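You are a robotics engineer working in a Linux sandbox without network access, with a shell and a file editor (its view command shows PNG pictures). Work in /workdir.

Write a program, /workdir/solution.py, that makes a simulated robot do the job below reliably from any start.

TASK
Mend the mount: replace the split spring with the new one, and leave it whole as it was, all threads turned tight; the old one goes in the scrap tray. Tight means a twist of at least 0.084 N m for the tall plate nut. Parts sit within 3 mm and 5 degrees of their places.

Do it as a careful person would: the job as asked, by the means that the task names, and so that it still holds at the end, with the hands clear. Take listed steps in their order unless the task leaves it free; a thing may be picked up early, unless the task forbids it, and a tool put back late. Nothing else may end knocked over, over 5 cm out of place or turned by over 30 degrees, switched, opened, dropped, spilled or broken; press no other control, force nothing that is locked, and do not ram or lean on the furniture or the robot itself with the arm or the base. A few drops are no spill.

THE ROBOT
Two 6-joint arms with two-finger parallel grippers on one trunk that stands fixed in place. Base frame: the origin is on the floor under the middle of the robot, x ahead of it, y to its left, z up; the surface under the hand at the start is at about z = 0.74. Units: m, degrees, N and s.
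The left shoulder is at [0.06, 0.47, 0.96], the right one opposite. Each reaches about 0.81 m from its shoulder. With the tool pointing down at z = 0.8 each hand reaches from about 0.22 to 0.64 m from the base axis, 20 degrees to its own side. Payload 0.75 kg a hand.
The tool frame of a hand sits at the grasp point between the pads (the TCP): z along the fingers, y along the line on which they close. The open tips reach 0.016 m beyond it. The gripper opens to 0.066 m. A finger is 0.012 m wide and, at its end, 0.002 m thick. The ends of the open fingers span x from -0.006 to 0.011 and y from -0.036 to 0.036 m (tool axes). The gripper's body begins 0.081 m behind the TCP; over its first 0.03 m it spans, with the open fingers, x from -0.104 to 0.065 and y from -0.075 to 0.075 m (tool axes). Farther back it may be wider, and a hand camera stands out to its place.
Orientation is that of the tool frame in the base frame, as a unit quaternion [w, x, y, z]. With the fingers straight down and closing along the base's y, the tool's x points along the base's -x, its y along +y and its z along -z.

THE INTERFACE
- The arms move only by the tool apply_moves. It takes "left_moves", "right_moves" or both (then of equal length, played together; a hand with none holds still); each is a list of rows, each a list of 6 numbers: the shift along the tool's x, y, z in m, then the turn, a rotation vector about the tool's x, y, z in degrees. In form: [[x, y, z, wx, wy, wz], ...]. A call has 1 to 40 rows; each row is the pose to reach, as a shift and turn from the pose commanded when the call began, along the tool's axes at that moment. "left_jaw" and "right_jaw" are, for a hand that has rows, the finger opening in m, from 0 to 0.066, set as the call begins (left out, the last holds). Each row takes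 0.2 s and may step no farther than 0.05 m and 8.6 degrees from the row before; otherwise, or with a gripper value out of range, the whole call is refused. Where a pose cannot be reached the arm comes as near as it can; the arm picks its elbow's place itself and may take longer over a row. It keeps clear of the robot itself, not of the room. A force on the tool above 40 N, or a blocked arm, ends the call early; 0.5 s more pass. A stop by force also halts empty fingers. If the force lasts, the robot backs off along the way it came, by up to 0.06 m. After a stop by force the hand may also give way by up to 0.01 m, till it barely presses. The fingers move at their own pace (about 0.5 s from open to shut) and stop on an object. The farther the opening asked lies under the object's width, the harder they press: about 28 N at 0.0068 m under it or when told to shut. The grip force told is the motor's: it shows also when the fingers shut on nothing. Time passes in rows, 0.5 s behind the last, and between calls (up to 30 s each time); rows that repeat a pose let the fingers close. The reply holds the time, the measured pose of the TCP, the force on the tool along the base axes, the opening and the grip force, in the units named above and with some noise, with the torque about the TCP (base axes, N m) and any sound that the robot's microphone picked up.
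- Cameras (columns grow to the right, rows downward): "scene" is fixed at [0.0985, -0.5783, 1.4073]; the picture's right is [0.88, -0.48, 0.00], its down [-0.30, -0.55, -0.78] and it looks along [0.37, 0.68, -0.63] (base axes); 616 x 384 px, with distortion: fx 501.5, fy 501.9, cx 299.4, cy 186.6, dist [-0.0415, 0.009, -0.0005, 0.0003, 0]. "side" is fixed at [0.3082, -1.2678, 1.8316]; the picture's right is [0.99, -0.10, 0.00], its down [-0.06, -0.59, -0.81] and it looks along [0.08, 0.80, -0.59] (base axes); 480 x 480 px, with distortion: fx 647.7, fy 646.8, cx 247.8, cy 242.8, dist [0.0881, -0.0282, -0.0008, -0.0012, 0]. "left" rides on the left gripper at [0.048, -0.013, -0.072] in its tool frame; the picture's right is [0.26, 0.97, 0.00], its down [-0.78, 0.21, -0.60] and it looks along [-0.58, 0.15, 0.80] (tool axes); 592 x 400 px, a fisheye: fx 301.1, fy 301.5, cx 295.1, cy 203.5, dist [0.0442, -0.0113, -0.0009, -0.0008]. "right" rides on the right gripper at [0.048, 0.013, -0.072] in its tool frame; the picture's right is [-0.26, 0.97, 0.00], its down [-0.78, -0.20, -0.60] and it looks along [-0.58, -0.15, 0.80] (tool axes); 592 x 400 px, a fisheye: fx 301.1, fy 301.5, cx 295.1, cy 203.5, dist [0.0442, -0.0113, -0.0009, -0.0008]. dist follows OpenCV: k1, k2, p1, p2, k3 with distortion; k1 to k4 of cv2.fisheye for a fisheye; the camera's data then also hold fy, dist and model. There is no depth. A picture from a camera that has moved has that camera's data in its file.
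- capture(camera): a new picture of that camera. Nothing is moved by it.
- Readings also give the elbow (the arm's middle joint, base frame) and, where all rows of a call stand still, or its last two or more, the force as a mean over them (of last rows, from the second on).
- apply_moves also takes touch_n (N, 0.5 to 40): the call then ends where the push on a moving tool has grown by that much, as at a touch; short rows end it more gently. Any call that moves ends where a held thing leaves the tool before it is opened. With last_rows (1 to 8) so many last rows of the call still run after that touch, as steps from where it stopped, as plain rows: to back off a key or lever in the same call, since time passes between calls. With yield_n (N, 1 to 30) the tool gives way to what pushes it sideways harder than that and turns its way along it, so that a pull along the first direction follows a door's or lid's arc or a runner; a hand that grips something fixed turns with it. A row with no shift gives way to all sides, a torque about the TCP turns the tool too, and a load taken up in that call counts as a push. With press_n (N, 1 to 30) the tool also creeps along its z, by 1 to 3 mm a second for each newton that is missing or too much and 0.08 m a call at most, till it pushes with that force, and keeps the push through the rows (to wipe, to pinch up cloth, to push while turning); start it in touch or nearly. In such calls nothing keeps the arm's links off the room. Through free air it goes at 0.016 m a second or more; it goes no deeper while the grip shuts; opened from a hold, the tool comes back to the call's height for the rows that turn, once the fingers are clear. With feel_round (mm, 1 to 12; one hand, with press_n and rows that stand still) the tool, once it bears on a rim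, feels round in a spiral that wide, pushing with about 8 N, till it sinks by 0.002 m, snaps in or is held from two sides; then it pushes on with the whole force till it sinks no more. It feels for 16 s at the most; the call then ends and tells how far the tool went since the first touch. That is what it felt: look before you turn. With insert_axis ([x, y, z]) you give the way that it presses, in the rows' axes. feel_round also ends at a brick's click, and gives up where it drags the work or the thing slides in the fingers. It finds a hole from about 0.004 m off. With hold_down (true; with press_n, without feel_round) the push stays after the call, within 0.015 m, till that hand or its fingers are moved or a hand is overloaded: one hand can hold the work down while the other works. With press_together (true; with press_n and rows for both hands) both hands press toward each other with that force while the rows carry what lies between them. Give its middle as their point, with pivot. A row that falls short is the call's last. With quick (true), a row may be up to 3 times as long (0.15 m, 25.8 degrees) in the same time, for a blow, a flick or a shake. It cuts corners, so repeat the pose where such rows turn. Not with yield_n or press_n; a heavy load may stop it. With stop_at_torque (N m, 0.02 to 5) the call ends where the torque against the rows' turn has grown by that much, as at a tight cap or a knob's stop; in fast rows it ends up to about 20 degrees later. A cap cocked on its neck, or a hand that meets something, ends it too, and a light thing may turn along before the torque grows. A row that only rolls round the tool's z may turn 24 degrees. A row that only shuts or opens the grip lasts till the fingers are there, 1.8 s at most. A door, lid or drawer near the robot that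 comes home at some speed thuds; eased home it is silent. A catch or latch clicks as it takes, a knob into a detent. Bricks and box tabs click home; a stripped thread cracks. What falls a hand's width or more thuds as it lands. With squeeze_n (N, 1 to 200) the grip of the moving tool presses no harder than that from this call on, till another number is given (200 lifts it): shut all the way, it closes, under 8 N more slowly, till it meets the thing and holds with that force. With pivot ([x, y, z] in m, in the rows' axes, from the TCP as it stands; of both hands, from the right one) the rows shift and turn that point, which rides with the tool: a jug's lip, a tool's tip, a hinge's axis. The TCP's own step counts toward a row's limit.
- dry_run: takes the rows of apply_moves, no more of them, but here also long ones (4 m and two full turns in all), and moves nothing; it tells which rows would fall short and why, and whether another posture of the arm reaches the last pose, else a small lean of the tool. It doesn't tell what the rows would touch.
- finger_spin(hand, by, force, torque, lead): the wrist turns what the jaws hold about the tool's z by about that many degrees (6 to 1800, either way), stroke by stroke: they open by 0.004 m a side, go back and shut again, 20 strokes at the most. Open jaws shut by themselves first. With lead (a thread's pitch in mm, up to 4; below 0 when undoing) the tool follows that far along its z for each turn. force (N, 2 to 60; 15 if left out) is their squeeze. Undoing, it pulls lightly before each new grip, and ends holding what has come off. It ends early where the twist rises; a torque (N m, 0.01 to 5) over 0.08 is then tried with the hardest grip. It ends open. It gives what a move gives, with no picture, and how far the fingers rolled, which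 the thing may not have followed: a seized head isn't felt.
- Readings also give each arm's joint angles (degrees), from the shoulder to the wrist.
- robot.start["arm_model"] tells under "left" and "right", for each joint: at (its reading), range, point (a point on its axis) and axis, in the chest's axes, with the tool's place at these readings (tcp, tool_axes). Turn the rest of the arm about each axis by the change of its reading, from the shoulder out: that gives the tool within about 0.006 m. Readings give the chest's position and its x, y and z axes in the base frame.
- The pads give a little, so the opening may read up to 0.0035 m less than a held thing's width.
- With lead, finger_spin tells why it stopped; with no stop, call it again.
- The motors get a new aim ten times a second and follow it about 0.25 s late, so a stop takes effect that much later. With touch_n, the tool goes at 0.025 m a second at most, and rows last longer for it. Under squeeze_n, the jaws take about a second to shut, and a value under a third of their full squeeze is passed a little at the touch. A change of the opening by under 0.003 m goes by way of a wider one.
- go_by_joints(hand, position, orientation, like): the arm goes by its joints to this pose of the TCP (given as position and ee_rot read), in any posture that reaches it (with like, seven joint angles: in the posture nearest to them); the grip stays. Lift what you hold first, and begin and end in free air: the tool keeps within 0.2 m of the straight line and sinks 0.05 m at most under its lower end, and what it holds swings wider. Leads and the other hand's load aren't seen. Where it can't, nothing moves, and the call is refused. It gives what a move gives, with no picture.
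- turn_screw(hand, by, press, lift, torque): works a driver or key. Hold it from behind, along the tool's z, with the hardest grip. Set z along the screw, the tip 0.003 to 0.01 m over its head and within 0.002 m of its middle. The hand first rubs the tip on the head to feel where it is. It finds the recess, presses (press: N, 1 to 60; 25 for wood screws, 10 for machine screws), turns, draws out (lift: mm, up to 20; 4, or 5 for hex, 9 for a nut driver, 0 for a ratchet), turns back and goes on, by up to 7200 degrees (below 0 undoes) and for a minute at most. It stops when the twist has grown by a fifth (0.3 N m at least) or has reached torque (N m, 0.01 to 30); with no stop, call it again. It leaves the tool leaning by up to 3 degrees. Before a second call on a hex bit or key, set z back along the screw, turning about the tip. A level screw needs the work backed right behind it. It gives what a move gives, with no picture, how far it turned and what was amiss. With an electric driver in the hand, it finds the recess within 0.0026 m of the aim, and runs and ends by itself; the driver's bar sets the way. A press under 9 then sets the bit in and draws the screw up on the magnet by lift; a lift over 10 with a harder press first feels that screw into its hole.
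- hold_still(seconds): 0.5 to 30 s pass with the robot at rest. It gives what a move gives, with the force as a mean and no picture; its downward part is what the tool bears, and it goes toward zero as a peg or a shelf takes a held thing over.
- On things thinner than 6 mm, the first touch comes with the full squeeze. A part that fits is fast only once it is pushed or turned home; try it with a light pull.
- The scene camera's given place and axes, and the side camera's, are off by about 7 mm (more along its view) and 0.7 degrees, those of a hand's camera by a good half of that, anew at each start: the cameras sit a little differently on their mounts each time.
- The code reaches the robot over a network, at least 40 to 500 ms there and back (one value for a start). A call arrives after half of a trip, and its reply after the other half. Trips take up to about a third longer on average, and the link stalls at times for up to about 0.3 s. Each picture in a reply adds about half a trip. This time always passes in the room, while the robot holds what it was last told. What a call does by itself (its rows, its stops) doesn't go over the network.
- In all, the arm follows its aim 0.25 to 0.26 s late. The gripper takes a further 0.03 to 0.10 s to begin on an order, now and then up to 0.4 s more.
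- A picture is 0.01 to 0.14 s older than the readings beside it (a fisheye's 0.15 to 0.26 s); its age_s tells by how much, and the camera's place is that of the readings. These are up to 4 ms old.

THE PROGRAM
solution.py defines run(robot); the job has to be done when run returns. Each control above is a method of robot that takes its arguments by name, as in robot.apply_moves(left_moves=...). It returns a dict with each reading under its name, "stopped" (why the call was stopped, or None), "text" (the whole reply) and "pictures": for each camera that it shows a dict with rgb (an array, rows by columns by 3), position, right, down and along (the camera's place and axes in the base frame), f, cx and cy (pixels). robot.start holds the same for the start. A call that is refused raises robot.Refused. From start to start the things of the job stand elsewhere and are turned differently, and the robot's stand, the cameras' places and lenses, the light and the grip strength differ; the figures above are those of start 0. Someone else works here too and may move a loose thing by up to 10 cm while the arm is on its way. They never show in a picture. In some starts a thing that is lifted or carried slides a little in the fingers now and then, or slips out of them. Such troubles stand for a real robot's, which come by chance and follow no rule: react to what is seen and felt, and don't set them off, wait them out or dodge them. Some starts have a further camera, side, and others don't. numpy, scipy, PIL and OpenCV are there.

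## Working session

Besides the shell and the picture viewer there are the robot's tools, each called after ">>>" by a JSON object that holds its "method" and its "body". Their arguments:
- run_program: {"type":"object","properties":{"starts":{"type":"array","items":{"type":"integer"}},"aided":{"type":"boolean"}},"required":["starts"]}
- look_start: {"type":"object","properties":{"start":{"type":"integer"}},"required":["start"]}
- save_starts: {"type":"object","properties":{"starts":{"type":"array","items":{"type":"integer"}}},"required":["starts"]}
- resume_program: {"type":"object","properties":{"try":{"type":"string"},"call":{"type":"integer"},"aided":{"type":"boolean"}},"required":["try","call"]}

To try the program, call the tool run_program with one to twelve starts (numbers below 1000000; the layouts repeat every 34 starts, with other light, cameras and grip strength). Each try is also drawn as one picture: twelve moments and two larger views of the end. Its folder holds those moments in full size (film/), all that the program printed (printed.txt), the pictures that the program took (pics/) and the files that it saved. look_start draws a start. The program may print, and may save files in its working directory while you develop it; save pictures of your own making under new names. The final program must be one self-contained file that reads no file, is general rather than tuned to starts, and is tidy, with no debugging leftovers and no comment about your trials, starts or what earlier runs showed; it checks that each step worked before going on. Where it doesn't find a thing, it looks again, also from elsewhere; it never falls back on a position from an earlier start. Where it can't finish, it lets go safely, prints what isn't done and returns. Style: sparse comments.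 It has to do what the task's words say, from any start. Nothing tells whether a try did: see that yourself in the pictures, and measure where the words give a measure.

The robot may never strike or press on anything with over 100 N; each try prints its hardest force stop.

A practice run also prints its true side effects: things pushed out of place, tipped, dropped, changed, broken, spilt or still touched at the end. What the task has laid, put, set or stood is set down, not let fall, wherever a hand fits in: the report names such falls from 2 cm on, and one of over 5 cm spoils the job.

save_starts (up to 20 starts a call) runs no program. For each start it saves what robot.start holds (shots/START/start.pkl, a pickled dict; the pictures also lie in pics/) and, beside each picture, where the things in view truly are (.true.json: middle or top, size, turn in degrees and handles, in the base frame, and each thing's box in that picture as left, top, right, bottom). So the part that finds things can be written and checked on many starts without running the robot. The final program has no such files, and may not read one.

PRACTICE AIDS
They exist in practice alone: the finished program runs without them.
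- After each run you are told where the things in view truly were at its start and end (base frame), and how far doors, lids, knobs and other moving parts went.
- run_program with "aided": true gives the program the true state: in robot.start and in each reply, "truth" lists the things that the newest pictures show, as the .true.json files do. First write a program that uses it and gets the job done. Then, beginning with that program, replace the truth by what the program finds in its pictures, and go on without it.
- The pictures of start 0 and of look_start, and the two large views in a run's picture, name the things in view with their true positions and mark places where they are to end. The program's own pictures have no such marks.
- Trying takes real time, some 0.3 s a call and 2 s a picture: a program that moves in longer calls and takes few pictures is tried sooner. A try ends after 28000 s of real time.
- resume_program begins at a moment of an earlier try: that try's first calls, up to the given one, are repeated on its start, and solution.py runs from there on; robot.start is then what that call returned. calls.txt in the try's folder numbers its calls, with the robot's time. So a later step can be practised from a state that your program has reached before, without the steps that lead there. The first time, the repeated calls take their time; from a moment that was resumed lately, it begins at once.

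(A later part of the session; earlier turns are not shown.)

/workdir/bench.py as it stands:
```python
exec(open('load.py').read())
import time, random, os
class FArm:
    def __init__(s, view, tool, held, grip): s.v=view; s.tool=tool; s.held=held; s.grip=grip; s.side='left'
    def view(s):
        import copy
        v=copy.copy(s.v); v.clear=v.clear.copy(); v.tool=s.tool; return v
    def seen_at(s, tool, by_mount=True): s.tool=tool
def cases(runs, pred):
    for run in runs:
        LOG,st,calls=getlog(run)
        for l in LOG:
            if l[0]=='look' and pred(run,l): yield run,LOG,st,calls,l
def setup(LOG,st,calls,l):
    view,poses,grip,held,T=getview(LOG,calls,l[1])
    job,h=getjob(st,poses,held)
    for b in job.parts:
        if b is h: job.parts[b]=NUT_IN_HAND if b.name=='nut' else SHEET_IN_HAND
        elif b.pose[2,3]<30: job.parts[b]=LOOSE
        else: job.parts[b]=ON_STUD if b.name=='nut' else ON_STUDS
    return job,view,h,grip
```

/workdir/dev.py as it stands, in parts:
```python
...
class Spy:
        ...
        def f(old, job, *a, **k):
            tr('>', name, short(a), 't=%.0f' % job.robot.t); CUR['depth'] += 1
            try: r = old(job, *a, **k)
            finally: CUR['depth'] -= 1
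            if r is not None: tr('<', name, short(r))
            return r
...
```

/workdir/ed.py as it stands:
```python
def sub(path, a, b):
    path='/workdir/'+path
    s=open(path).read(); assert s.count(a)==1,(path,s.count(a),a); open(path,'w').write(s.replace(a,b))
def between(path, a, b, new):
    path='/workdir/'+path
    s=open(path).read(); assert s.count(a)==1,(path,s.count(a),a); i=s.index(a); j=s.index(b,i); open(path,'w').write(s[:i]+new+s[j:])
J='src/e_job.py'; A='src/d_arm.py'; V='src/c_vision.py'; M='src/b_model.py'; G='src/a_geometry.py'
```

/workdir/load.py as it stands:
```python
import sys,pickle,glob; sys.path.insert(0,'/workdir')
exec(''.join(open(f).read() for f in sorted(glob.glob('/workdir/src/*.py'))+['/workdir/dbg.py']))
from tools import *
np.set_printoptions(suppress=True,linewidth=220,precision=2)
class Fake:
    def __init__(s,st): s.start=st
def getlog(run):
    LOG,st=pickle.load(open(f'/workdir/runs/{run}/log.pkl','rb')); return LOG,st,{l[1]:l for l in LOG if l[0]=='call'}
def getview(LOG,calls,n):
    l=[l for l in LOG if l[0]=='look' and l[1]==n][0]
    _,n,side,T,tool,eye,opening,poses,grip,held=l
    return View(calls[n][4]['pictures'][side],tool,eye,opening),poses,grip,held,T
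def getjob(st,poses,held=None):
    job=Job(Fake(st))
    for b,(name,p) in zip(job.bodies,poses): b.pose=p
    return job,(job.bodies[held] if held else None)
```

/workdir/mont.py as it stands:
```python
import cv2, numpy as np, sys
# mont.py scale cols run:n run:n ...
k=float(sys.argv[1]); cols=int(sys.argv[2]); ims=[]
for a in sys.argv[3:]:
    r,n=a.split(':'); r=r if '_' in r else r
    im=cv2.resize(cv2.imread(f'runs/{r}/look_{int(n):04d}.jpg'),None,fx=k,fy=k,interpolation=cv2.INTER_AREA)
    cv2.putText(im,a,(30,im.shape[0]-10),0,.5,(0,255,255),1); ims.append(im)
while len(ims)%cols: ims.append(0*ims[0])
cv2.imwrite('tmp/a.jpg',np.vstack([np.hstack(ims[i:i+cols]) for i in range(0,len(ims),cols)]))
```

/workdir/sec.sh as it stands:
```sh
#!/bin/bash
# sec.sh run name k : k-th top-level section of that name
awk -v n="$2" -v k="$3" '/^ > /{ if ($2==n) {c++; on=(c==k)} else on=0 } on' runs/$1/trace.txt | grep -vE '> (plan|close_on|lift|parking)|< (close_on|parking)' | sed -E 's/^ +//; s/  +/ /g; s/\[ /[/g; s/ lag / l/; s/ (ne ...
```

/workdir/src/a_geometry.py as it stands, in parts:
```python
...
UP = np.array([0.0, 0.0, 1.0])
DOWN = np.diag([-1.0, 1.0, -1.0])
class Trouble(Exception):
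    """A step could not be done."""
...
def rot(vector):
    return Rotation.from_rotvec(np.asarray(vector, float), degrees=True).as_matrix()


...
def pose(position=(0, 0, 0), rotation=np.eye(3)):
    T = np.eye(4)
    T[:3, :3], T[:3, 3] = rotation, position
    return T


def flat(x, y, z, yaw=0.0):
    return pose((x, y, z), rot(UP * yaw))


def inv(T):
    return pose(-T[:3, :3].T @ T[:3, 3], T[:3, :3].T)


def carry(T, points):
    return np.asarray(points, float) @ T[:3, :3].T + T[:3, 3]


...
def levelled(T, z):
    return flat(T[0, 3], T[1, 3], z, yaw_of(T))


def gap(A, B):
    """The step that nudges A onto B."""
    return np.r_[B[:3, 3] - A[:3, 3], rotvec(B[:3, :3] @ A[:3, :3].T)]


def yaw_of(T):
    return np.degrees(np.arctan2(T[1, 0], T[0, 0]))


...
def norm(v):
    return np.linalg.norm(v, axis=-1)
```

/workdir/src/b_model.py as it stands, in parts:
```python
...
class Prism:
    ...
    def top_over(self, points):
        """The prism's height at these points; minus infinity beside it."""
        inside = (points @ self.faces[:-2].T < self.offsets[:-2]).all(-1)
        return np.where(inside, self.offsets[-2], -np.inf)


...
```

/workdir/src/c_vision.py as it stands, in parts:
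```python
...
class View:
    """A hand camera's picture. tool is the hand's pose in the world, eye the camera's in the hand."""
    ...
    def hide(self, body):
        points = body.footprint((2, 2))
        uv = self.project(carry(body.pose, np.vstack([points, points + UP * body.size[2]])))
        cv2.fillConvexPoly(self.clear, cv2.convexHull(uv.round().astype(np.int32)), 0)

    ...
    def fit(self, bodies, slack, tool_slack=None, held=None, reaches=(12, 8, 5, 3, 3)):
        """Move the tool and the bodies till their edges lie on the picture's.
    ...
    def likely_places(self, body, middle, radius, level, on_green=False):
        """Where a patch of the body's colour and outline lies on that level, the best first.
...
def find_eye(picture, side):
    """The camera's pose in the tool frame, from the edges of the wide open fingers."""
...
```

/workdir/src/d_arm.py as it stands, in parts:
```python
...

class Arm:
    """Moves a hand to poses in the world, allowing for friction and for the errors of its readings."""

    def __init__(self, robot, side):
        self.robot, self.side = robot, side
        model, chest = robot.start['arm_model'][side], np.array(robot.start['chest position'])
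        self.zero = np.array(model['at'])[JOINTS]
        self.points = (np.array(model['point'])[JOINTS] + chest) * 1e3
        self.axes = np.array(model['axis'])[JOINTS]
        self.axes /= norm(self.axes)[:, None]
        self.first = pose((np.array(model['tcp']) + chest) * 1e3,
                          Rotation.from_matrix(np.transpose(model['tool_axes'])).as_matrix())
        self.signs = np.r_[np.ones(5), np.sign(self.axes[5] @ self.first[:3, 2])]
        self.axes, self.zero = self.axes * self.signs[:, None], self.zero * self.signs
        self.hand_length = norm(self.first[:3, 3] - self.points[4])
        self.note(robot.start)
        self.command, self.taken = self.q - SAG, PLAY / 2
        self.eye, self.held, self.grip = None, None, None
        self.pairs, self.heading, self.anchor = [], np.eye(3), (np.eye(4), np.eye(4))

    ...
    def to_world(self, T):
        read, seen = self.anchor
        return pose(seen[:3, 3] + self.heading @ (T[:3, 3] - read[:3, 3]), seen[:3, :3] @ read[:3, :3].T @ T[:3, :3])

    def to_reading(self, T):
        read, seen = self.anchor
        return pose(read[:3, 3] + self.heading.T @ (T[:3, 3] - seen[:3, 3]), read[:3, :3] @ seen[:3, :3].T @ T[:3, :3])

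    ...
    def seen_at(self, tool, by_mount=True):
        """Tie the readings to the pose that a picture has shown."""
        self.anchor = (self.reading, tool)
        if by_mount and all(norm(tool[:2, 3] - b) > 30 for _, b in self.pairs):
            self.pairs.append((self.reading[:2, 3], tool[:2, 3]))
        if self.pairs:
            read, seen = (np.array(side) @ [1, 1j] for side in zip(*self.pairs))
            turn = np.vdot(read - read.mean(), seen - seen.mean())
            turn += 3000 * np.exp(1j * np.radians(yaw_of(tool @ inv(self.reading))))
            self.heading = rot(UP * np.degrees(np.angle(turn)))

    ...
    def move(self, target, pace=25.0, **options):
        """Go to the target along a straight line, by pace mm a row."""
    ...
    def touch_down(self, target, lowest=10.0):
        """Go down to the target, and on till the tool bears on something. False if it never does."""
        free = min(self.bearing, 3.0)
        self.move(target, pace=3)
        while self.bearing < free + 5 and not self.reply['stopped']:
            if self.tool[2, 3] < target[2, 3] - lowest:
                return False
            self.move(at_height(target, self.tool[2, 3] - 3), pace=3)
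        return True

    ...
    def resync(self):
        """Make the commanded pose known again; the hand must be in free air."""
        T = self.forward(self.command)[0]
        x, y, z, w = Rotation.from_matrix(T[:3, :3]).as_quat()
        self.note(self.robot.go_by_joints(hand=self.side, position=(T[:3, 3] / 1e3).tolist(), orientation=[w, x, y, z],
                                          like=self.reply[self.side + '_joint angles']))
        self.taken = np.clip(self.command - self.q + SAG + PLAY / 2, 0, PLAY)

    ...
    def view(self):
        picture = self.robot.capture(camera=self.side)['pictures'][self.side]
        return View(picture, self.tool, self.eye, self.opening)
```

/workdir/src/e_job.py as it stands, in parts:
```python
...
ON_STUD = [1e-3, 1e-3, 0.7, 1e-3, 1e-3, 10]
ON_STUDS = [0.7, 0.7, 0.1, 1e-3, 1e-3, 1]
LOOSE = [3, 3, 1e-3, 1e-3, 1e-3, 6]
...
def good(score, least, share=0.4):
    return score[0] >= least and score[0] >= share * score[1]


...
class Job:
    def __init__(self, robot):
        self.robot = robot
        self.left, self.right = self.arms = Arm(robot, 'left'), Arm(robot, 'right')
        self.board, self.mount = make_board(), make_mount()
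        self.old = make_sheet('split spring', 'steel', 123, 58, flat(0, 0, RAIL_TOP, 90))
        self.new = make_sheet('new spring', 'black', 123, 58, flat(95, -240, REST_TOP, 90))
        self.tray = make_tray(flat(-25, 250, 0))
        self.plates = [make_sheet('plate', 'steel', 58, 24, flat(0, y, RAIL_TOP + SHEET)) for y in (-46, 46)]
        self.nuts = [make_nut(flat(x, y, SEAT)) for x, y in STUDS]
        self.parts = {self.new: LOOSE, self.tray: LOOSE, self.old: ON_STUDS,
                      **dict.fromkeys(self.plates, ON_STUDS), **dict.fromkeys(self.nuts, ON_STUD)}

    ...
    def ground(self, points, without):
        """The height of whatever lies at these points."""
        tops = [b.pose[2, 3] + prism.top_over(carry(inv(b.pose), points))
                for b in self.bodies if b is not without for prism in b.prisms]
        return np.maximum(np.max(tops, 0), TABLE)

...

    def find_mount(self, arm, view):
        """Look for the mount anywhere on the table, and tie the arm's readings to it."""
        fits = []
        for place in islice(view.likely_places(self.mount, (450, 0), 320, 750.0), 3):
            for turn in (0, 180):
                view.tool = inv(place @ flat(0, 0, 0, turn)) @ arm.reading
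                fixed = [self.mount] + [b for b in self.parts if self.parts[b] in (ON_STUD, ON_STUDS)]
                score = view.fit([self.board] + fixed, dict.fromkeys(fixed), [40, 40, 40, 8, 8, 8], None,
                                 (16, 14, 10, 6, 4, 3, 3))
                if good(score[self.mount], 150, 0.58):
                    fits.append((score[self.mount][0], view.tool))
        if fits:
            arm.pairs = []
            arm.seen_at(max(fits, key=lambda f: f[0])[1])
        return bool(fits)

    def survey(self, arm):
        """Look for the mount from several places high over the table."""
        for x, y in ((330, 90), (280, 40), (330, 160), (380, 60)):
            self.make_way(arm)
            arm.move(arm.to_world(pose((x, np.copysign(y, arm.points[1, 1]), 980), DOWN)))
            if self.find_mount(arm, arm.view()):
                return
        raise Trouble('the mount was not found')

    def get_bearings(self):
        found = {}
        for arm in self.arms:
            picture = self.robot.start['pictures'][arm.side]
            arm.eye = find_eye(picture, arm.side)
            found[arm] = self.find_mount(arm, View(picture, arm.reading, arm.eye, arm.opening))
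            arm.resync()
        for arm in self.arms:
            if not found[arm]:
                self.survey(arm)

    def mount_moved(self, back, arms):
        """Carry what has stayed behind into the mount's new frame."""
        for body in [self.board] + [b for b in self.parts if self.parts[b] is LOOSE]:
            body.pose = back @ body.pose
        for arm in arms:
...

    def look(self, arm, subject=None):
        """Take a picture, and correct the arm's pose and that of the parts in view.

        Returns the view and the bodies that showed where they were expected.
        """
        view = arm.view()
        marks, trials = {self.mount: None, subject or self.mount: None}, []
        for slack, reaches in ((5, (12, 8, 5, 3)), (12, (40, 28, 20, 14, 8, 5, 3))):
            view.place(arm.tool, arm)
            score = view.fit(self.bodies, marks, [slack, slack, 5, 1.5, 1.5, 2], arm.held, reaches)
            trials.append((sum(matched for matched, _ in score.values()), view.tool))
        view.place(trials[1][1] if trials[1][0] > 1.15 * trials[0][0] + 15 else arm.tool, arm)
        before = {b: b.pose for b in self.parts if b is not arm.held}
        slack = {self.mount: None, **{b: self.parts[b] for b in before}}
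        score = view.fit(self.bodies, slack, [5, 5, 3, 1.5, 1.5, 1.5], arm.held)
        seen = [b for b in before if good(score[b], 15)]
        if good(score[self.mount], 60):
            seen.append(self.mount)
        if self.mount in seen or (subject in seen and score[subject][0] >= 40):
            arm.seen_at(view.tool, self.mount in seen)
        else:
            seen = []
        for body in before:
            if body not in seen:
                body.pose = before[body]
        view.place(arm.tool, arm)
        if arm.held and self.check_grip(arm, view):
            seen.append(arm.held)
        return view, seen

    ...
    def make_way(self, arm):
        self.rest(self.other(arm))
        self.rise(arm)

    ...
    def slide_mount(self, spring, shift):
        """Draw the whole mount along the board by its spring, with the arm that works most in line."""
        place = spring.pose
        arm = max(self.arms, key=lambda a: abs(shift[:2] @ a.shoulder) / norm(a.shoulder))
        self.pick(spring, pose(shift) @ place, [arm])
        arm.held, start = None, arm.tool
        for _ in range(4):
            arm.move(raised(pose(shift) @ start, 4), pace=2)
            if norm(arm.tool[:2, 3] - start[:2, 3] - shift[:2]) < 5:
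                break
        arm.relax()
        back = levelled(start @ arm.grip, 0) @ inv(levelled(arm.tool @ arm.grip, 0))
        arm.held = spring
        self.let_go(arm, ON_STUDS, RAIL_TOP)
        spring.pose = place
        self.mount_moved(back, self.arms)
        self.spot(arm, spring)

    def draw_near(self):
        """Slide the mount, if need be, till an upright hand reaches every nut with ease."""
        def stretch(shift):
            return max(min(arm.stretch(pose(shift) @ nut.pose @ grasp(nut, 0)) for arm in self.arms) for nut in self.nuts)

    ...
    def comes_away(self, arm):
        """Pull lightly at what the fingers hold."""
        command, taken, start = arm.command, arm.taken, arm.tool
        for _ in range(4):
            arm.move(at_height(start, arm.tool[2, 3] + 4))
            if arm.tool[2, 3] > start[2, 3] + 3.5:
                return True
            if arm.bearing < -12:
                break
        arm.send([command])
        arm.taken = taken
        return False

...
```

View /workdir/tmp/a.jpg

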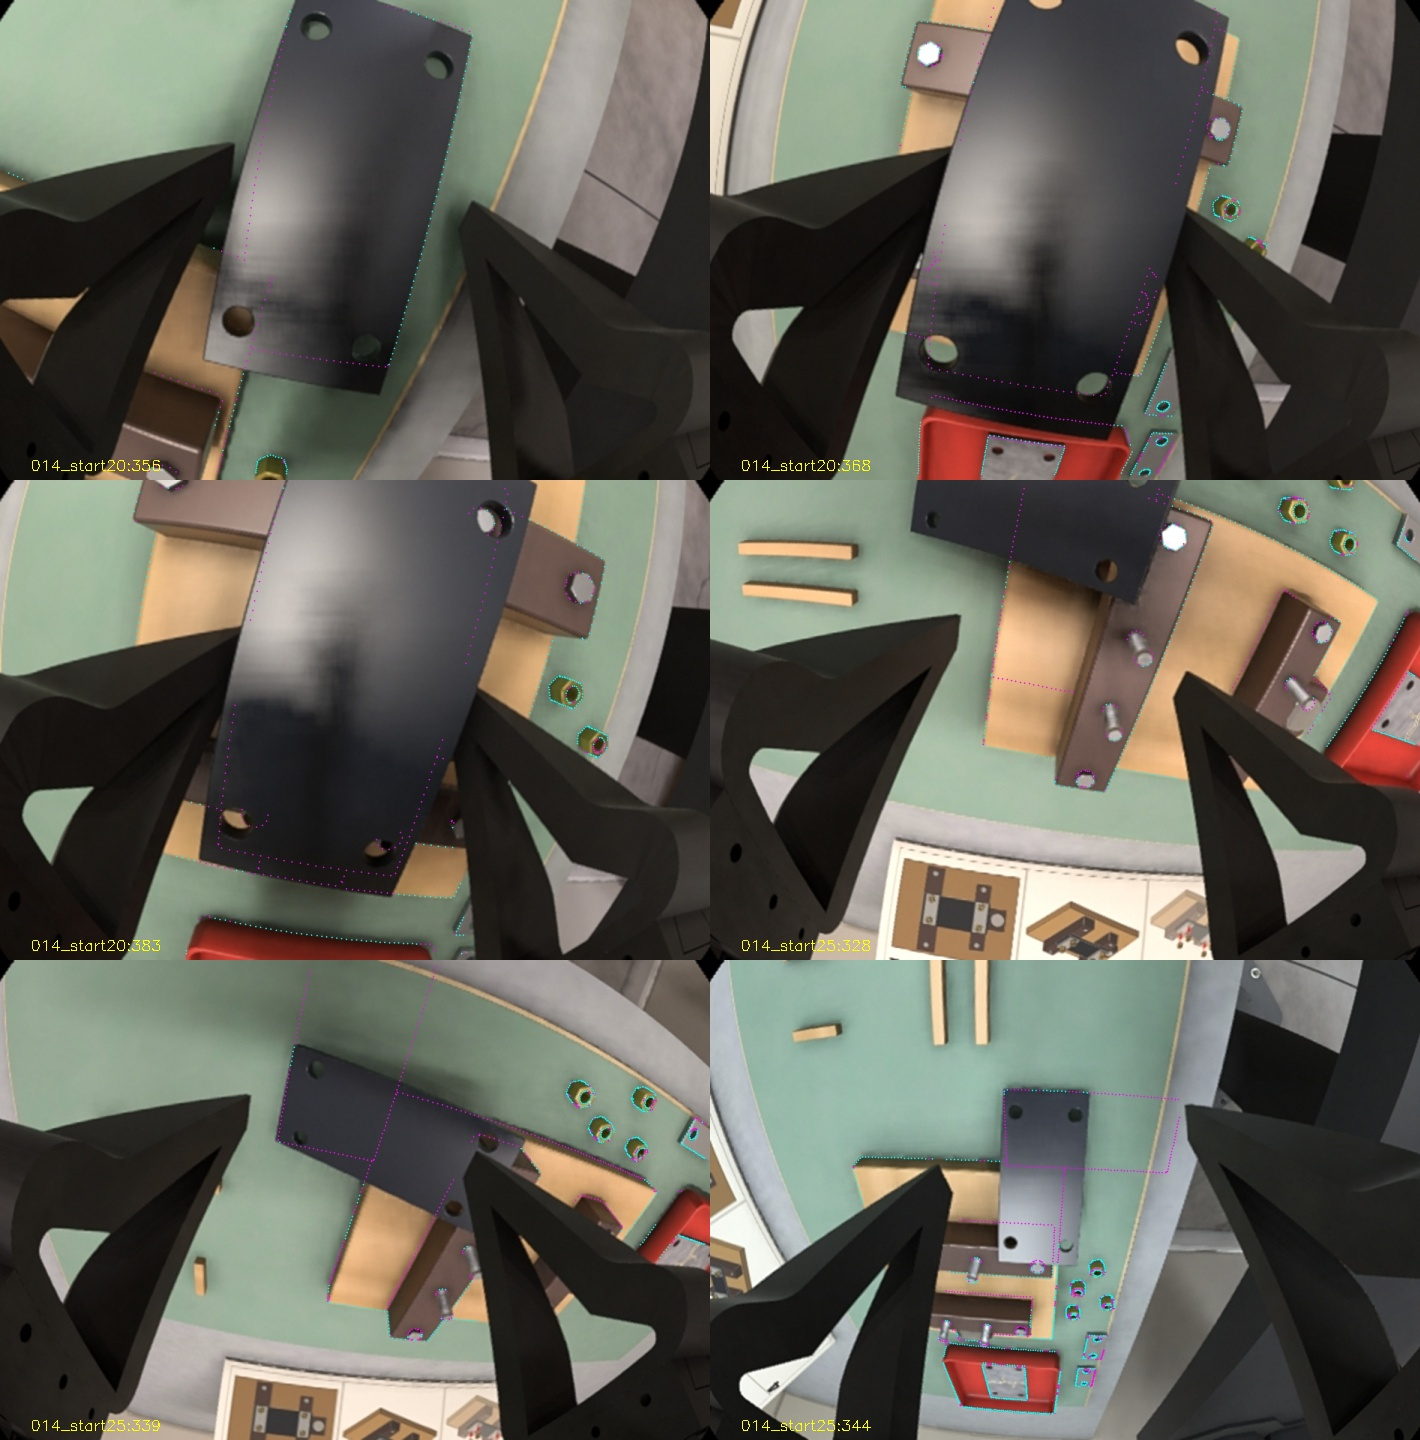

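```bash
cd /workdir && python mont.py .8 2 014_start7:317 014_start7:326 014_start7:346 014_start7:354 014_start33:427 014_start23:299; ./sec.sh 014_start7 put_on 1 170 | sed -n 70,110p; grep -A40 '!!#428' runs/014_start33/trace.txt | sed -E 's/^ +//; s/  +/ /g' | cut -c1-170
```

```text
#349 move r H[-0.4 -0. 66.4] y90.1 q6 129 l0.7 o57.1/33 Fz4 T-0.12
#350 move r H[0.6 1.4 66.1] y89.9 q6 130 l0.3 o57.1/33 Fz5 T-0.22
#351 move r H[0.9 1.5 65.9] y90.0 q6 129 l0.1 o57.1/34 Fz5 T0.09
#352 move r H[0.9 1.1 65.8] y89.9 q6 129 l0.2 o57.1/33 Fz6 T-0.17
#353 move r H[0.8 0.5 66. ] y90.0 q6 129 l0.6 o57.1/33 Fz8 T-0.07
#354 LOOK corr [0.3 0.2 0.2 -0. 0. -0. ] mo134/234 grip [-11.9 -7.8 -0.2] G[-12.7 2.9] H[1.2 -13.5 66.2]
#355 move r H[4.6 -4.7 66.3] y89.7 q6 132 l0.7 o57.1/33 Fz11 T-0.13
#356 move r H[5.9 -1.4 66.2] y89.3 q6 132 l0.4 o57.1/33 Fz10 T0.28
#357 move r H[3.9 -1.8 66.4] y89.1 q6 133 l-0.7 o57.1/33 Fz1 T-0.17
#358 move r H[-2.3 -0.9 66. ] y90.2 q6 132 l-0.3 o57.1/33 Fz2 T-0.13
< ease_over False
> present (right, [0. 0. 66.]) t=767
#359 move r H[-12.6 3. 72.4] y91.5 q6 133 l0.3 o57.1/33 Fz-2 T-0.09
#360 LOOK corr [1.7 -0.1 -0.4 0.2 -0. -0.3] mo191/255 grip [-0. -0. 0.1] G[-12.7 2.8] H[-11. 2.9 72. ]
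#361 move r H[-4.2 1.9 66.1] y90.7 q6 132 l0.2 o57.1/33 Fz5 T0.13
#362 LOOK corr [-0.2 0.1 0.3 -0.1 -0. -0. ] mo181/250 grip [-0. 0.1 0.3] G[-12.7 2.9] H[-4.4 2.1 66.4]
#363 trim r H[0.3 -1.9 67.2] y89.4 q6 133 l-0.1 o57.1/33 Fz-0 T-0.08
#364 trim r H[1.1 -1.6 68.6] y89.9 q6 133 l-0.3 o57.1/33 Fz0 T-0.06
#365 trim r H[0.7 -0.1 70.9] y90.5 q6 132 l-0.3 o57.1/33 Fz-0 T-0.11
#366 trim r H[-0.8 1.2 71.7] y90.4 q6 132 l0.2 o57.1/33 Fz1 T0.08
#367 trim r H[1. 0.1 70.8] y90.3 q6 132 l0.2 o57.1/33 Fz1 T0.15
#368 trim r H[0.1 -0.7 70.6] y90.4 q6 132 l0.1 o57.1/33 Fz-0 T-0.08
< present True
> ease_over (right, [0. 0. 66.]) t=780
#369 move r H[-0.2 0. 63.9] y89.9 q6 132 l0.2 o57.1/33 Fz-5 T0.08
#370 move r H[-0.6 0.3 62.5] y89.9 q6 132 l-0.1 o57.1/32 Fz-3 T0.12
#371 move r H[-0.2 0.3 59.4] y90.1 q6 131 l-0.0 o57.1/33 Fz1 T-0.20
< ease_over True
#372 move r H[-0.2 -0.6 58.5] y90.1 q6 132 l0.3 o57.1/33 Fz2 T-0.06
#373 move r H[-0. 0.8 55.1] y90.1 q6 132 l0.1 o57.1/33 Fz2 T0.04
#374 move r H[0. -0.6 48.4] y89.9 q6 131 l-0.2 o57.1/33 Fz-4 T0.05
#375 move r H[-0. -0.2 45.8] y90.1 q6 130 l0.2 o57.1/33 Fz2 T-0.02
#376 move r H[0.5 -0.4 45.5] y89.6 q6 131 l-0.0 o57.1/33 Fz3 T-0.09
#377 move r H[0.6 1.2 45.9] y90.0 q6 130 l-0.2 o57.1/33 Fz5 T0.09
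#378 move r H[0.8 1.2 45.6] y90.1 q6 131 l0.2 o57.1/33 Fz8 T0.27
#379 LOOK corr [-0.8 -0.5 -0.1 -0.2 -0. 0.3] mo128/220 grip [0.1 -0.1 -0.3] G[-12.7 2.8] H[0.1 0.8 45.7]
#380 relax r H[0. 0.7 47.9] y90.3 q6 131 l-0.7 o57.1/33 Fz1 T-0.04
#381 jaws r t[0.9 18.1 41.6] y90.2 q6 131 l-0.4 o66.0/0 Fz-1 T0.06
#382 move r t[-1.1 16.7 65.3] y90.3 q6 133 l0.2 o66.0/0 Fz-6 T-0.12
!!#428 apply_moves t=859.8 stopped=stopped in row 23 (left hand): the force on the tool passed its limit at 43 N (the readings are from after the | 
#428 roll l H[-32. -33.7 60. ] y-175.1 q6 122 lag 0.0 o12.1/26 Fz5 T-0.04
> comes_away (left) t=860
#429 move l H[-30.9 -35.3 68.8] y-175.1 q6 122 lag 0.2 o12.1/26 Fz-5 T-0.05
< comes_away True
#430 move l H[-30.2 -36.2 80.6] y-175.1 q6 122 lag 0.2 o12.1/26 Fz-6 T-0.01
#431 roll l H[-29.3 -37.2 84.8] y113.0 q6 -166 lag -0.1 o12.1/26 Fz-3 T-0.02
> present (left, [-20. -46. 66.]) t=866
#432 move l H[-21.4 -44.3 75.9] y113.3 q6 -166 lag 0.3 o12.1/26 Fz1 T0.05
#433 LOOK corr [-0.7 0.5 -0.1 -0.1 -0. -0.1] mo114/137 grip UNSEEN [0. 0. 0.] G[-0.2 16.3] H[-22. -43.8 75.8]
#434 move l H[-19.7 -47. 71.5] y112.9 q6 -166 lag 0.6 o12.1/26 Fz1 T0.00
#435 LOOK corr [ 0.2 -0.4 -0.1 0.2 0. -0.1] mo118/134 grip [-0. -0. 0.] G[-0.2 16.3] H[-19.6 -47.3 71.4]
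#436 trim l H[-19.6 -47.3 70.4] y112.5 q6 -166 lag 0.3 o12.1/26 Fz2 T-0.02
#437 trim l H[-20. -44.1 70.5] y113.1 q6 -166 lag -0.2 o12.1/26 Fz0 T-0.04
#438 trim l H[-20.1 -44.6 70.7] y113.4 q6 -166 lag 0.5 o12.1/27 Fz2 T-0.06
#439 trim l H[-19.4 -46.7 70.5] y113.2 q6 -166 lag 1.0 o12.1/26 Fz3 T0.02
#440 trim l H[-20.4 -45.9 70.1] y112.4 q6 -165 lag 0.4 o12.1/26 Fz0 T-0.03
< present True
#441 move l H[-20.9 -46.9 65.2] y113.2 q6 -167 lag 0.5 o12.1/26 Fz3 T0.03
#442 move l H[-21. -46.8 64.3] y112.8 q6 -166 lag 0.6 o12.1/26 Fz9 T0.03
#443 LOOK corr [-0.3 0.5 -0.2 -0.2 -0.2 0.2] mo109/120 grip [-0.2 -0. 0. ] G[-0.4 16.3] H[-21.4 -46.2 64.1]
#444 roll l H[-21.5 -45.9 62.6] y141.3 q6 166 lag 0.7 o12.1/26 Fz5 T0.04
> comes_away (left) t=886
#445 move l H[-21.8 -45.6 62.8] y141.0 q6 166 lag 0.4 o12.2/26 Fz-16 T-0.05
#446 comes_away l H[-22.6 -45.5 62.3] y140.8 q6 167 lag 0.2 o12.2/26 Fz7 T0.07
< comes_away False
< start_nut left
#447 roll l t[-19.6 -44.7 60.2] y-99.3 q6 -133 lag -0.2 o23.2/0 Fz1 T0.00
#448 LOOK corr [ 2.3 -0.2 0.3 -0.8 0.2 0.4] mo105/195 nu44/57 nutz 64.35>64.52 dyaw 1
#449 trim l t[-21.1 -42. 65. ] y-98.2 q6 -134 lag 0.4 o23.2/0 Fz-1 T-0.04
#450 trim l t[-20.8 -45.4 70. ] y-98.8 q6 -133 lag 0.4 o23.2/0 Fz-1 T0.01
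#451 roll l t[-20.3 -45.6 69.9] y-37.0 q6 165 lag 0.7 o12.0/26 Fz0 T0.00
#452 roll l t[-19.6 -46.4 70.7] y-97.6 q6 -134 lag 0.1 o22.9/0 Fz-0 T0.02
#453 LOOK corr [ 0.1 -0.2 0.2 0.1 0.1 0.1] mo126/224 nu62/75 nutz 63.31>63.51 dyaw 2
#454 trim l t[-19.9 -46.2 71. ] y-96.0 q6 -136 lag 0.1 o22.9/0 Fz0 T-0.05
#455 trim l t[-19.5 -46.7 70.9] y-96.0 q6 -136 lag 0.1 o22.9/0 Fz3 T-0.03
#456 trim l t[-21.9 -44.9 66.9] y-96.0 q6 -136 lag 0.1 o22.9/0 Fz1 T0.00
#457 roll l t[-21.6 -45.1 66.4] y-36.7 q6 165 lag 0.8 o12.1/26 Fz2 T0.04
#458 roll l t[-22.3 -43.6 64.2] y-97.6 q6 -134 lag -0.0 o23.2/0 Fz2 T0.04
#459 LOOK corr [ 0.8 -0.2 -0. 0. 0.1 0.3] mo120/217 nu57/61 nutz 62.27>62.38 dyaw 1
#460 trim l t[-21.4 -43.5 63.8] y-96.1 q6 -135 lag 0.3 o23.2/0 Fz-2 T0.03
```

View /workdir/tmp/a.jpg

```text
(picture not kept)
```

```bash
cd /workdir && for s in 3 6 7 19 23 33; do echo "== $s"; grep -E '> (slide_mount|relocate|search|identify)' runs/014_start$s/trace.txt | sed -E 's/^ +//; s/  +/ /g' | cut -c1-120; done; cat > t21.py <<'E'
exec(open('bench.py').read())
for s,n in ((33,428),(23,300),(3,799)):
    LOG,st,calls=getlog('014_start%d'%s)
    print(calls[n][4]['text'][:900]); print(len(calls[n][3].get('left_moves',calls[n][3].get('right_moves'))))
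for s in (19,23,33):
    LOG,st,calls=getlog('014_start%d'%s)
    last=None
    for l in LOG:
        if l[0]=='look' and l[2]=='left' and norm(gap(l[3],l[4]))>0.01 and norm(l[4][:2,3])<70:
            r=calls[l[1]-1][4]
            o=np.array(r['left_position'])*1e3-l[4][:3,3]
            if last is None or norm(o-last)>2.5: print(s,l[1],o.round(0)); last=o
E
python t21.py
```

```text
== 3
> slide_mount (split spring[ 0. 0. 46.], [-30. -18. 0.]) t=8
> slide_mount (new spring[ 1. 1. 46.], [26.2 25.3 0. ]) t=1408
== 6
> slide_mount (split spring[ 0. 0. 46.], [-21. -18. 0.]) t=7
> identify (<<run_path>.View object at 0x7, nut[-110. -32. -0.], 130) t=866
> slide_mount (new spring[ 1. 0. 46.], [15.5 18.1 0. ]) t=1428
== 7
> slide_mount (split spring[ 0. 0. 46.], [-24. 24. 0.]) t=9
> slide_mount (new spring[ 1. 0. 46.], [ 20.6 -20.6 0. ]) t=1488
== 19
> identify (<<run_path>.View object at 0x7, plate[-113. 119. -0.], 130) t=771
== 23
== 33
time_s: 859.8
left_position: [0.3617, 0.0846, 0.8279]
left_ee_rot: [-0.014, 0.999, 0.048, -0.004]
left_force: [1.9, -3.9, 4.9]
left_ft_torque: [0.18, 0.01, -0.04]
left_gripper_width: 0.0121
left_gripper_force: 25.6
left_joint angles: [52.2, 36.9, 0.0, 80.2, -0.7, 64.4, -122.1]
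left_elbow: [0.2, 0.2897, 1.1644]
right_position: [0.259, -0.2703, 1.022]
right_ee_rot: [0.012, 0.006, 1.0, 0.01]
right_force: [-0.2, 0.3, -0.1]
right_ft_torque: [-0.03, -0.02, 0.0]
right_gripper_width: 0.0658
right_gripper_force: 0.0
right_joint angles: [45.3, -15.2, 0.0, 113.5, -0.2, 79.9, 45.9]
right_elbow: [0.0448, -0.4857, 1.2676]
left joints allow a turn about the tool's z of: [50.0, -290.0]
chest position: [-0.0002, -0.0002, 0.9601]
chest axes: [[1.0, -0.0001, 0.0002], [0.0001, 1.0, -0.0001], [-0.0002, 0.0001, 1.0]]
stops so far: 1, the hardest at 43 N
stopped in row 23 (left hand): the force on the tool pas
24
time_s: 603.5
left_position: [0.3667, 0.3162, 0.7708]
left_ee_rot: [0.008, 0.701, 0.713, -0.006]
left_force: [0.5, -0.5, 5.2]
left_ft_torque: [0.1, -0.19, 0.0]
left_gripper_width: 0.0572
left_gripper_force: 21.5
left_joint angles: [26.1, 22.1, 0.0, 122.7, 1.5, 34.6, -64.3]
left_elbow: [0.2105, 0.3929, 1.216]
right_position: [0.2612, -0.2715, 1.0155]
right_ee_rot: [0.01, 0.003, 1.0, 0.006]
right_force: [0.5, 0.8, 0.2]
right_ft_torque: [0.03, -0.02, -0.02]
right_gripper_width: 0.0658
right_gripper_force: 0.1
right_joint angles: [44.9, -14.6, 0.0, 114.2, -0.3, 79.1, 45.2]
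right_elbow: [0.0455, -0.4824, 1.2638]
left joints allow a turn about the tool's z of: [110.0, -240.0]
chest position: [-0.0003, -0.0, 0.9601]
chest axes: [[1.0, 0.0, 0.0002], [0.0, 1.0, 0.0001], [-0.0002, -0.0001, 1.0]]
stops so far: 1, the hardest at 40 N
stopped in row 7 (left hand): the force on the tool passed its lim
7
time_s: 1428.0
left_position: [0.2632, 0.2692, 1.0239]
left_ee_rot: [0.009, -0.001, 1.0, -0.01]
left_force: [-1.2, 0.8, 0.5]
left_ft_torque: [-0.03, -0.12, 0.02]
left_gripper_width: 0.0228
left_gripper_force: 0.1
left_joint angles: [44.6, -14.3, 0.0, 112.3, 0.1, 80.5, 44.6]
left_elbow: [0.0491, 0.4829, 1.2634]
right_position: [0.4171, -0.006, 0.8081]
right_ee_rot: [-0.111, 0.69, 0.71, 0.086]
right_force: [5.3, 4.3, 4.5]
right_ft_torque: [-0.3, -0.32, -0.02]
right_gripper_width: 0.0574
right_gripper_force: 26.4
right_joint angles: [48.3, 49.9, 0.0, 61.2, 14.2, 59.1, 130.4]
right_elbow: [0.2395, -0.2695, 1.1066]
right joints allow a turn about the tool's z of: [40.0, -300.0]
chest position: [-0.0003, -0.0001, 0.9599]
chest axes: [[1.0, 0.0001, 0.0002], [-0.0001, 1.0, 0.0001], [-0.0002, -0.0001, 1.0]]
stops so far: 1, the hardest at 40 N
stopped in row 9 (right hand): the force on the tool 
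19
19 118 [393.  16. 750.]
19 246 [392.  18. 750.]
19 542 [392.  14. 750.]
19 562 [389.  15. 750.]
19 624 [385.  16. 750.]
23 8 [391.  64. 754.]
23 44 [390.  66. 755.]
23 68 [390.  67. 752.]
23 97 [388.  68. 754.]
23 127 [392.  69. 753.]
23 234 [388.  69. 754.]
23 236 [387.  70. 751.]
23 258 [392.  70. 753.]
23 283 [390.  67. 753.]
23 285 [389.  70. 751.]
23 355 [389.  68. 754.]
23 388 [392.  68. 753.]
23 392 [391.  70. 752.]
23 427 [388.  70. 754.]
23 429 [388.  70. 751.]
23 431 [388.  69. 754.]
23 474 [385.  70. 754.]
23 560 [383.  70. 754.]
23 592 [387.  71. 751.]
23 700 [385.  73. 752.]
23 756 [382.  74. 752.]
33 5 [394. 115. 752.]
33 119 [393. 118. 752.]
33 270 [392. 120. 752.]
33 443 [394. 118. 752.]
33 453 [391. 119. 752.]
33 487 [389. 120. 751.]
33 560 [386. 119. 752.]
33 592 [390. 121. 752.]
33 706 [388. 122. 752.]
33 879 [384. 124. 752.]
```

```bash
cd /workdir && cat > t22.py <<'E'
exec(open('bench.py').read())
for s in (7,3,13,20,2,33):
    LOG,st,calls=getlog('014_start%d'%s)
    last=None; out=[]
    for l in LOG:
        if l[0]=='look' and l[1]<330:
            p=l[7][2][1]; b=l[7][0][1]
            q=(inv(b)@p)[:2,3]
            if last is None or norm(q-last)>3: out.append('#%d %s new%s board%s'%(l[1],l[2][0],p[:2,3].round(0),b[:2,3].round(0))); last=q
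            if p[2,3]>20: break
    print(s,l[7][2][0],*out)
E
python t22.py; python mont.py .6 2 014_start7:302 014_start7:304; ./sec.sh 014_start7 draw_near 1
```

```text
7 new spring #5 l new[  95. -239.] board[0. 0.] #73 l new[ 117. -260.] board[ 21. -21.] #75 l new[ 117. -255.] board[ 21. -21.] #87 l new[ 119. -252.] board[ 21. -21.] #273 l new[ 114. -251.] board[ 21. -21.] #288 l new[ 115. -244.] board[ 21. -21.] #313 r new[4. 3.] board[ 21. -21.]
> draw_near () t=9
> slide_mount (split spring[0. 0. 46.], [-24. 24. 0.]) t=9
> pick (split spring[0. 0. 46.], [-24. 24. 46.], [<<run_path>.Arm object at 0x7) t=9
< plan (left, [-3. 0. 15.])
> reach_for (left, split spring[0. 0. 46.], [-3. 0. 15.]) t=9
#3 move r t[-178.5 -341.5 244.5] y-178.5 q6 45 l0.0 o66.2/0 Fz3 T-0.02
#4 move l t[-0.8 -1.5 100.4] y90.0 q6 47 l0.1 o66.2/0 Fz-0 T0.07
#5 LOOK corr [-4.6 -6.7 -1.5 0.3 0.5 -0.7] mo165/216 sp54/56 
#6 move l t[2.2 -4.2 70.6] y89.8 q6 47 l-0.4 o66.2/0 Fz3 T0.04
#7 LOOK corr [-0.3 0.4 -0. -0. 0.2 -0.3] mo158/183 sp54/58 
#8 move l t[-1.8 -3.9 55.6] y90.1 q6 46 l-0.3 o66.2/0 Fz2 T0.01
#9 trim l t[-0. -3. 54.7] y90.2 q6 46 l-0.2 o66.2/0 Fz1 T0.02
#10 move l t[-0.2 -2.1 45.1] y90.0 q6 47 l0.1 o66.2/0 Fz3 T-0.07
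< reach_for True
#11 jaws l t[-0. -2.1 45. ] y90.2 q6 47 l0.1 o57.3/33 Fz4 T0.01
< pick left
#12 move l t[-20.7 18.2 45.8] y90.8 q6 47 l0.6 o57.3/33 Fz-10 T0.04
#13 relax l t[-20.8 18.2 45.7] y90.8 q6 47 l0.0 o57.3/33 Fz-5 T-0.04
#14 relax l H[-20.7 20.4 46.6] y90.8 q6 47 l-0.0 o57.3/33 Fz-3 T0.04
#15 jaws l t[-20.7 18.7 45.8] y90.8 q6 47 l0.0 o66.0/0 Fz-1 T0.04
#16 move l t[-20.9 18.7 74.2] y90.6 q6 47 l-0.4 o66.0/0 Fz-6 T0.00
> mount_moved ([21. -21. 0.], (left, right)) t=35
#17 LOOK corr [0. 0.8 0.2 -0.1 0.1 -0.4] mo161/191 sp56/58 Traceback (most recent call last):
  File "/workdir/t22.py", line 11, in <module>
    print(s,l[7][2][0],*out)
            ~~~~~~~^^^
IndexError: invalid index to scalar variable.
```

View /workdir/tmp/a.jpg

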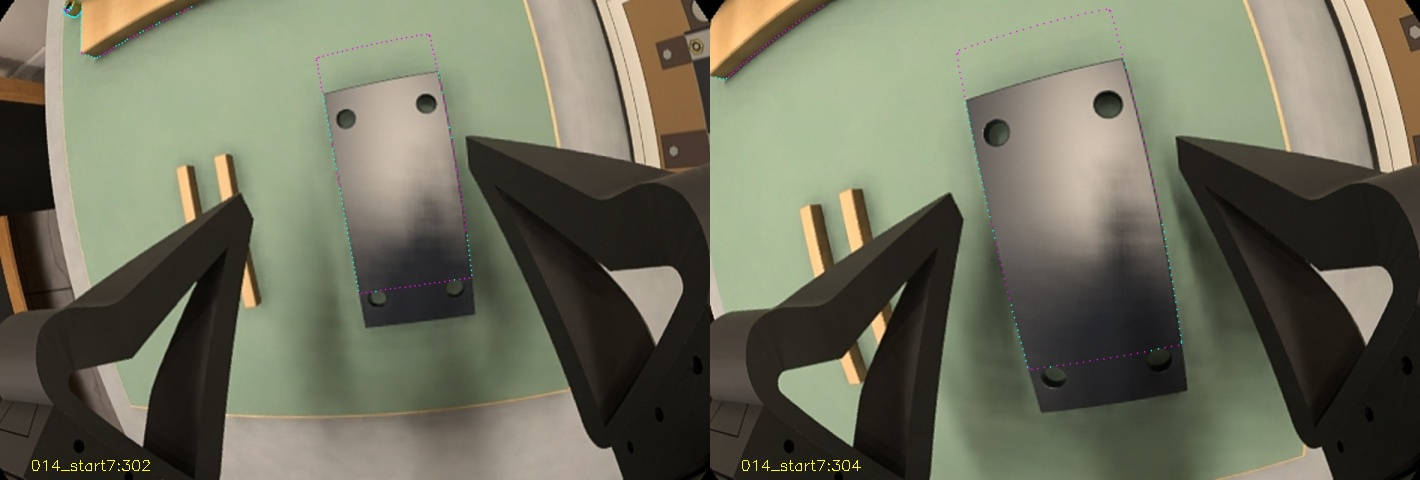

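```bash
cd /workdir && cp -r src old/src014 && cat t8.py && cat > e1.py <<'E'
from ed import *
# shared heading
sub(A, '''class Arm:
    """Moves a hand to poses in the world, allowing for friction and for the errors of its readings."""

    def __init__(self, robot, side):
        self.robot, self.side = robot, side
''', '''class Compass:
    """The turn from the base frame to the world, from places of the hands that were both read and seen."""

    def __init__(self):
        self.pairs, self.heading = [], np.eye(3)

    def add(self, reading, tool):
        if all(norm(tool[:2, 3] - seen[:2]) > 30 for _, seen in self.pairs):
            self.pairs.append((reading[:3, 3], tool[:3, 3]))
        read, seen = (np.array(side) @ [1, 1j, 0] for side in zip(*self.pairs))
        turn = np.vdot(read - read.mean(), seen - seen.mean()) + 1000 * np.exp(1j * np.radians(yaw_of(tool @ inv(reading))))
        self.heading = rot(UP * np.degrees(np.angle(turn)))

    def shift_world(self, T):
        self.pairs, self.heading = [(read, carry(T, seen)) for read, seen in self.pairs], T[:3, :3] @ self.heading


class Arm:
    """Moves a hand to poses in the world, allowing for friction and for the errors of its readings."""

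    def __init__(self, robot, side, compass):
        self.robot, self.side, self.compass = robot, side, compass
''')
sub(A, "self.pairs, self.heading, self.anchor = [], np.eye(3), (np.eye(4), np.eye(4))", "self.anchor = (np.eye(4), np.eye(4))")
sub(A, "return pose(seen[:3, 3] + self.heading @ (T[:3, 3] - read[:3, 3]), seen[:3, :3] @ read[:3, :3].T @ T[:3, :3])",
       "place = seen[:3, 3] + self.compass.heading @ (T[:3, 3] - read[:3, 3])\n        return pose(place, seen[:3, :3] @ read[:3, :3].T @ T[:3, :3])")
sub(A, "return pose(read[:3, 3] + self.heading.T @ (T[:3, 3] - seen[:3, 3]), read[:3, :3] @ seen[:3, :3].T @ T[:3, :3])",
       "place = read[:3, 3] + self.compass.heading.T @ (T[:3, 3] - seen[:3, 3])\n        return pose(place, read[:3, :3] @ seen[:3, :3].T @ T[:3, :3])")
between(A, "        if by_mount and all(", "    def stretch(", '''        if by_mount:
            self.compass.add(self.reading, tool)

    def shift_world(self, T):
        self.anchor = (self.anchor[0], T @ self.anchor[1])

''')
sub(A, "free = min(self.bearing, 3.0)", "free = np.clip(self.bearing, -2, 3)")
sub(J, "self.left, self.right = self.arms = Arm(robot, 'left'), Arm(robot, 'right')",
       "self.compass = Compass()\n        self.left, self.right = self.arms = Arm(robot, 'left', self.compass), Arm(robot, 'right', self.compass)")
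sub(J, '''        tops = [b.pose[2, 3] + prism.top_over(carry(inv(b.pose), points))
                for b in self.bodies if b is not without for prism in b.prisms]''',
'''        tops = [b.pose[2, 3] + prism.top_over(carry(inv(b.pose), points))
                for b in self.bodies if b not in (without, self.left.held, self.right.held) for prism in b.prisms]''')
between(J, "    def find_mount(", "    def look(", '''    def find_mount(self, arm, view):
        """Look for the mount anywhere on the table. Returns the tool's pose in the world, or None."""
        if arm.held:
            view.place(view.tool, arm)
            view.hide(arm.held)
        view.tool, fits = arm.reading, []
        for place in islice(view.likely_places(self.mount, (450, 0), 320, 750.0), 3):
            for turn in (0, 180):
                view.tool = inv(place @ flat(0, 0, 0, turn)) @ arm.reading
                fixed = [self.mount] + [b for b in self.parts if self.parts[b] in (ON_STUD, ON_STUDS)]
                score = view.fit([self.board] + fixed, dict.fromkeys(fixed), [40, 40, 40, 8, 8, 8], None,
                                 (16, 14, 10, 6, 4, 3, 3))
                if good(score[self.mount], 150, 0.58):
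                    fits.append((score[self.mount][0], view.tool))
        return max(fits, key=lambda f: f[0])[1] if fits else None

    def survey(self, arm):
        """Look for the mount from several places high over the table."""
        for x, y in ((330, 90), (280, 40), (330, 160), (380, 60)):
            self.make_way(arm)
            arm.move(arm.to_world(pose((x, np.copysign(y, arm.points[1, 1]), 980), DOWN)))
            tool = self.find_mount(arm, arm.view())
            if tool is not None:
                return tool
        raise Trouble('the mount was not found')

    def get_bearings(self):
        unsure = []
        for arm in self.arms:
            picture = self.robot.start['pictures'][arm.side]
            arm.eye = find_eye(picture, arm.side)
            tool = self.find_mount(arm, View(picture, arm.reading, arm.eye, arm.opening))
            if tool is None:
                unsure.append(arm)
            else:
                arm.seen_at(tool)
            arm.resync()
        for arm in unsure:
            arm.seen_at(self.survey(arm))

    def mount_moved(self, back):
        """Carry what has stayed behind into the mount's new frame."""
        for body in [self.board] + [b for b in self.parts if self.parts[b] is LOOSE]:
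            body.pose = back @ body.pose
        for gauge in (self.compass, *self.arms):
            gauge.shift_world(back)

    def relocate(self, arm):
        """Find the mount anew."""
        tool = self.survey(arm)
        back = levelled(tool, 0) @ inv(levelled(arm.tool, 0))
        if norm(gap(arm.tool, tool) * [1, 1, 0, 0, 0, 3]) > 25:
            self.mount_moved(back)
        arm.seen_at(tool)

''')
sub(J, "self.mount_moved(back, self.arms)", "self.mount_moved(back)")
sub(J, '''            if arm.tool[2, 3] > start[2, 3] + 3.5:
                return True
            if arm.bearing < -12:
                break
''', '''            if arm.bearing < -10.5:
                break
            if arm.tool[2, 3] > start[2, 3] + 3.5:
                return True
''')
E
python e1.py
```

```text
exec(open('bench.py').read())
rng=np.random.default_rng(1)
runs=['013_start%d'%s for s in (1,18,23,6,13)]
res={}
t0=time.time()
for run,LOG,st,calls,l in cases(runs, lambda r,l: l[4][2,3]>105 and l[9] is None and norm(gap(l[3],l[4]))>0.01 and l[1]%2==int(sys.argv[1])):
    job,view,h,grip=setup(LOG,st,calls,l)
    ref=l[4]
    sub=min(job.parts,key=lambda b: norm(b.pose[:2,3]-ref[:2,3]))
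    rel=inv(ref)@sub.pose
    poses=[b.pose for b in job.bodies]
    for size in (10,20,30):
        for b,p in zip(job.bodies,poses): b.pose=p
        a=rng.uniform(0,6.28)
        arm=FArm(view,nudged(ref,(size*np.cos(a),size*np.sin(a),rng.normal()*3,rng.normal()*.7,rng.normal()*.7,rng.normal()*2)),h,grip)
        v,seen=job.look(arm,sub)
        err=norm((inv(arm.tool)@sub.pose)[:3,3]-rel[:3,3])
        ok=job.mount in seen or sub in seen
        kind='good' if ok and err<2.5 else 'WRONG' if ok else 'unseen'
        res.setdefault((sub.name,job.parts[sub] is LOOSE,size),[]).append(kind)
        if kind=='WRONG': print(run,l[1],sub.name,size,round(err,1),[b.name for b in seen])
from collections import Counter
for k in sorted(res): print(k,dict(Counter(res[k])))
print(time.time()-t0)
```

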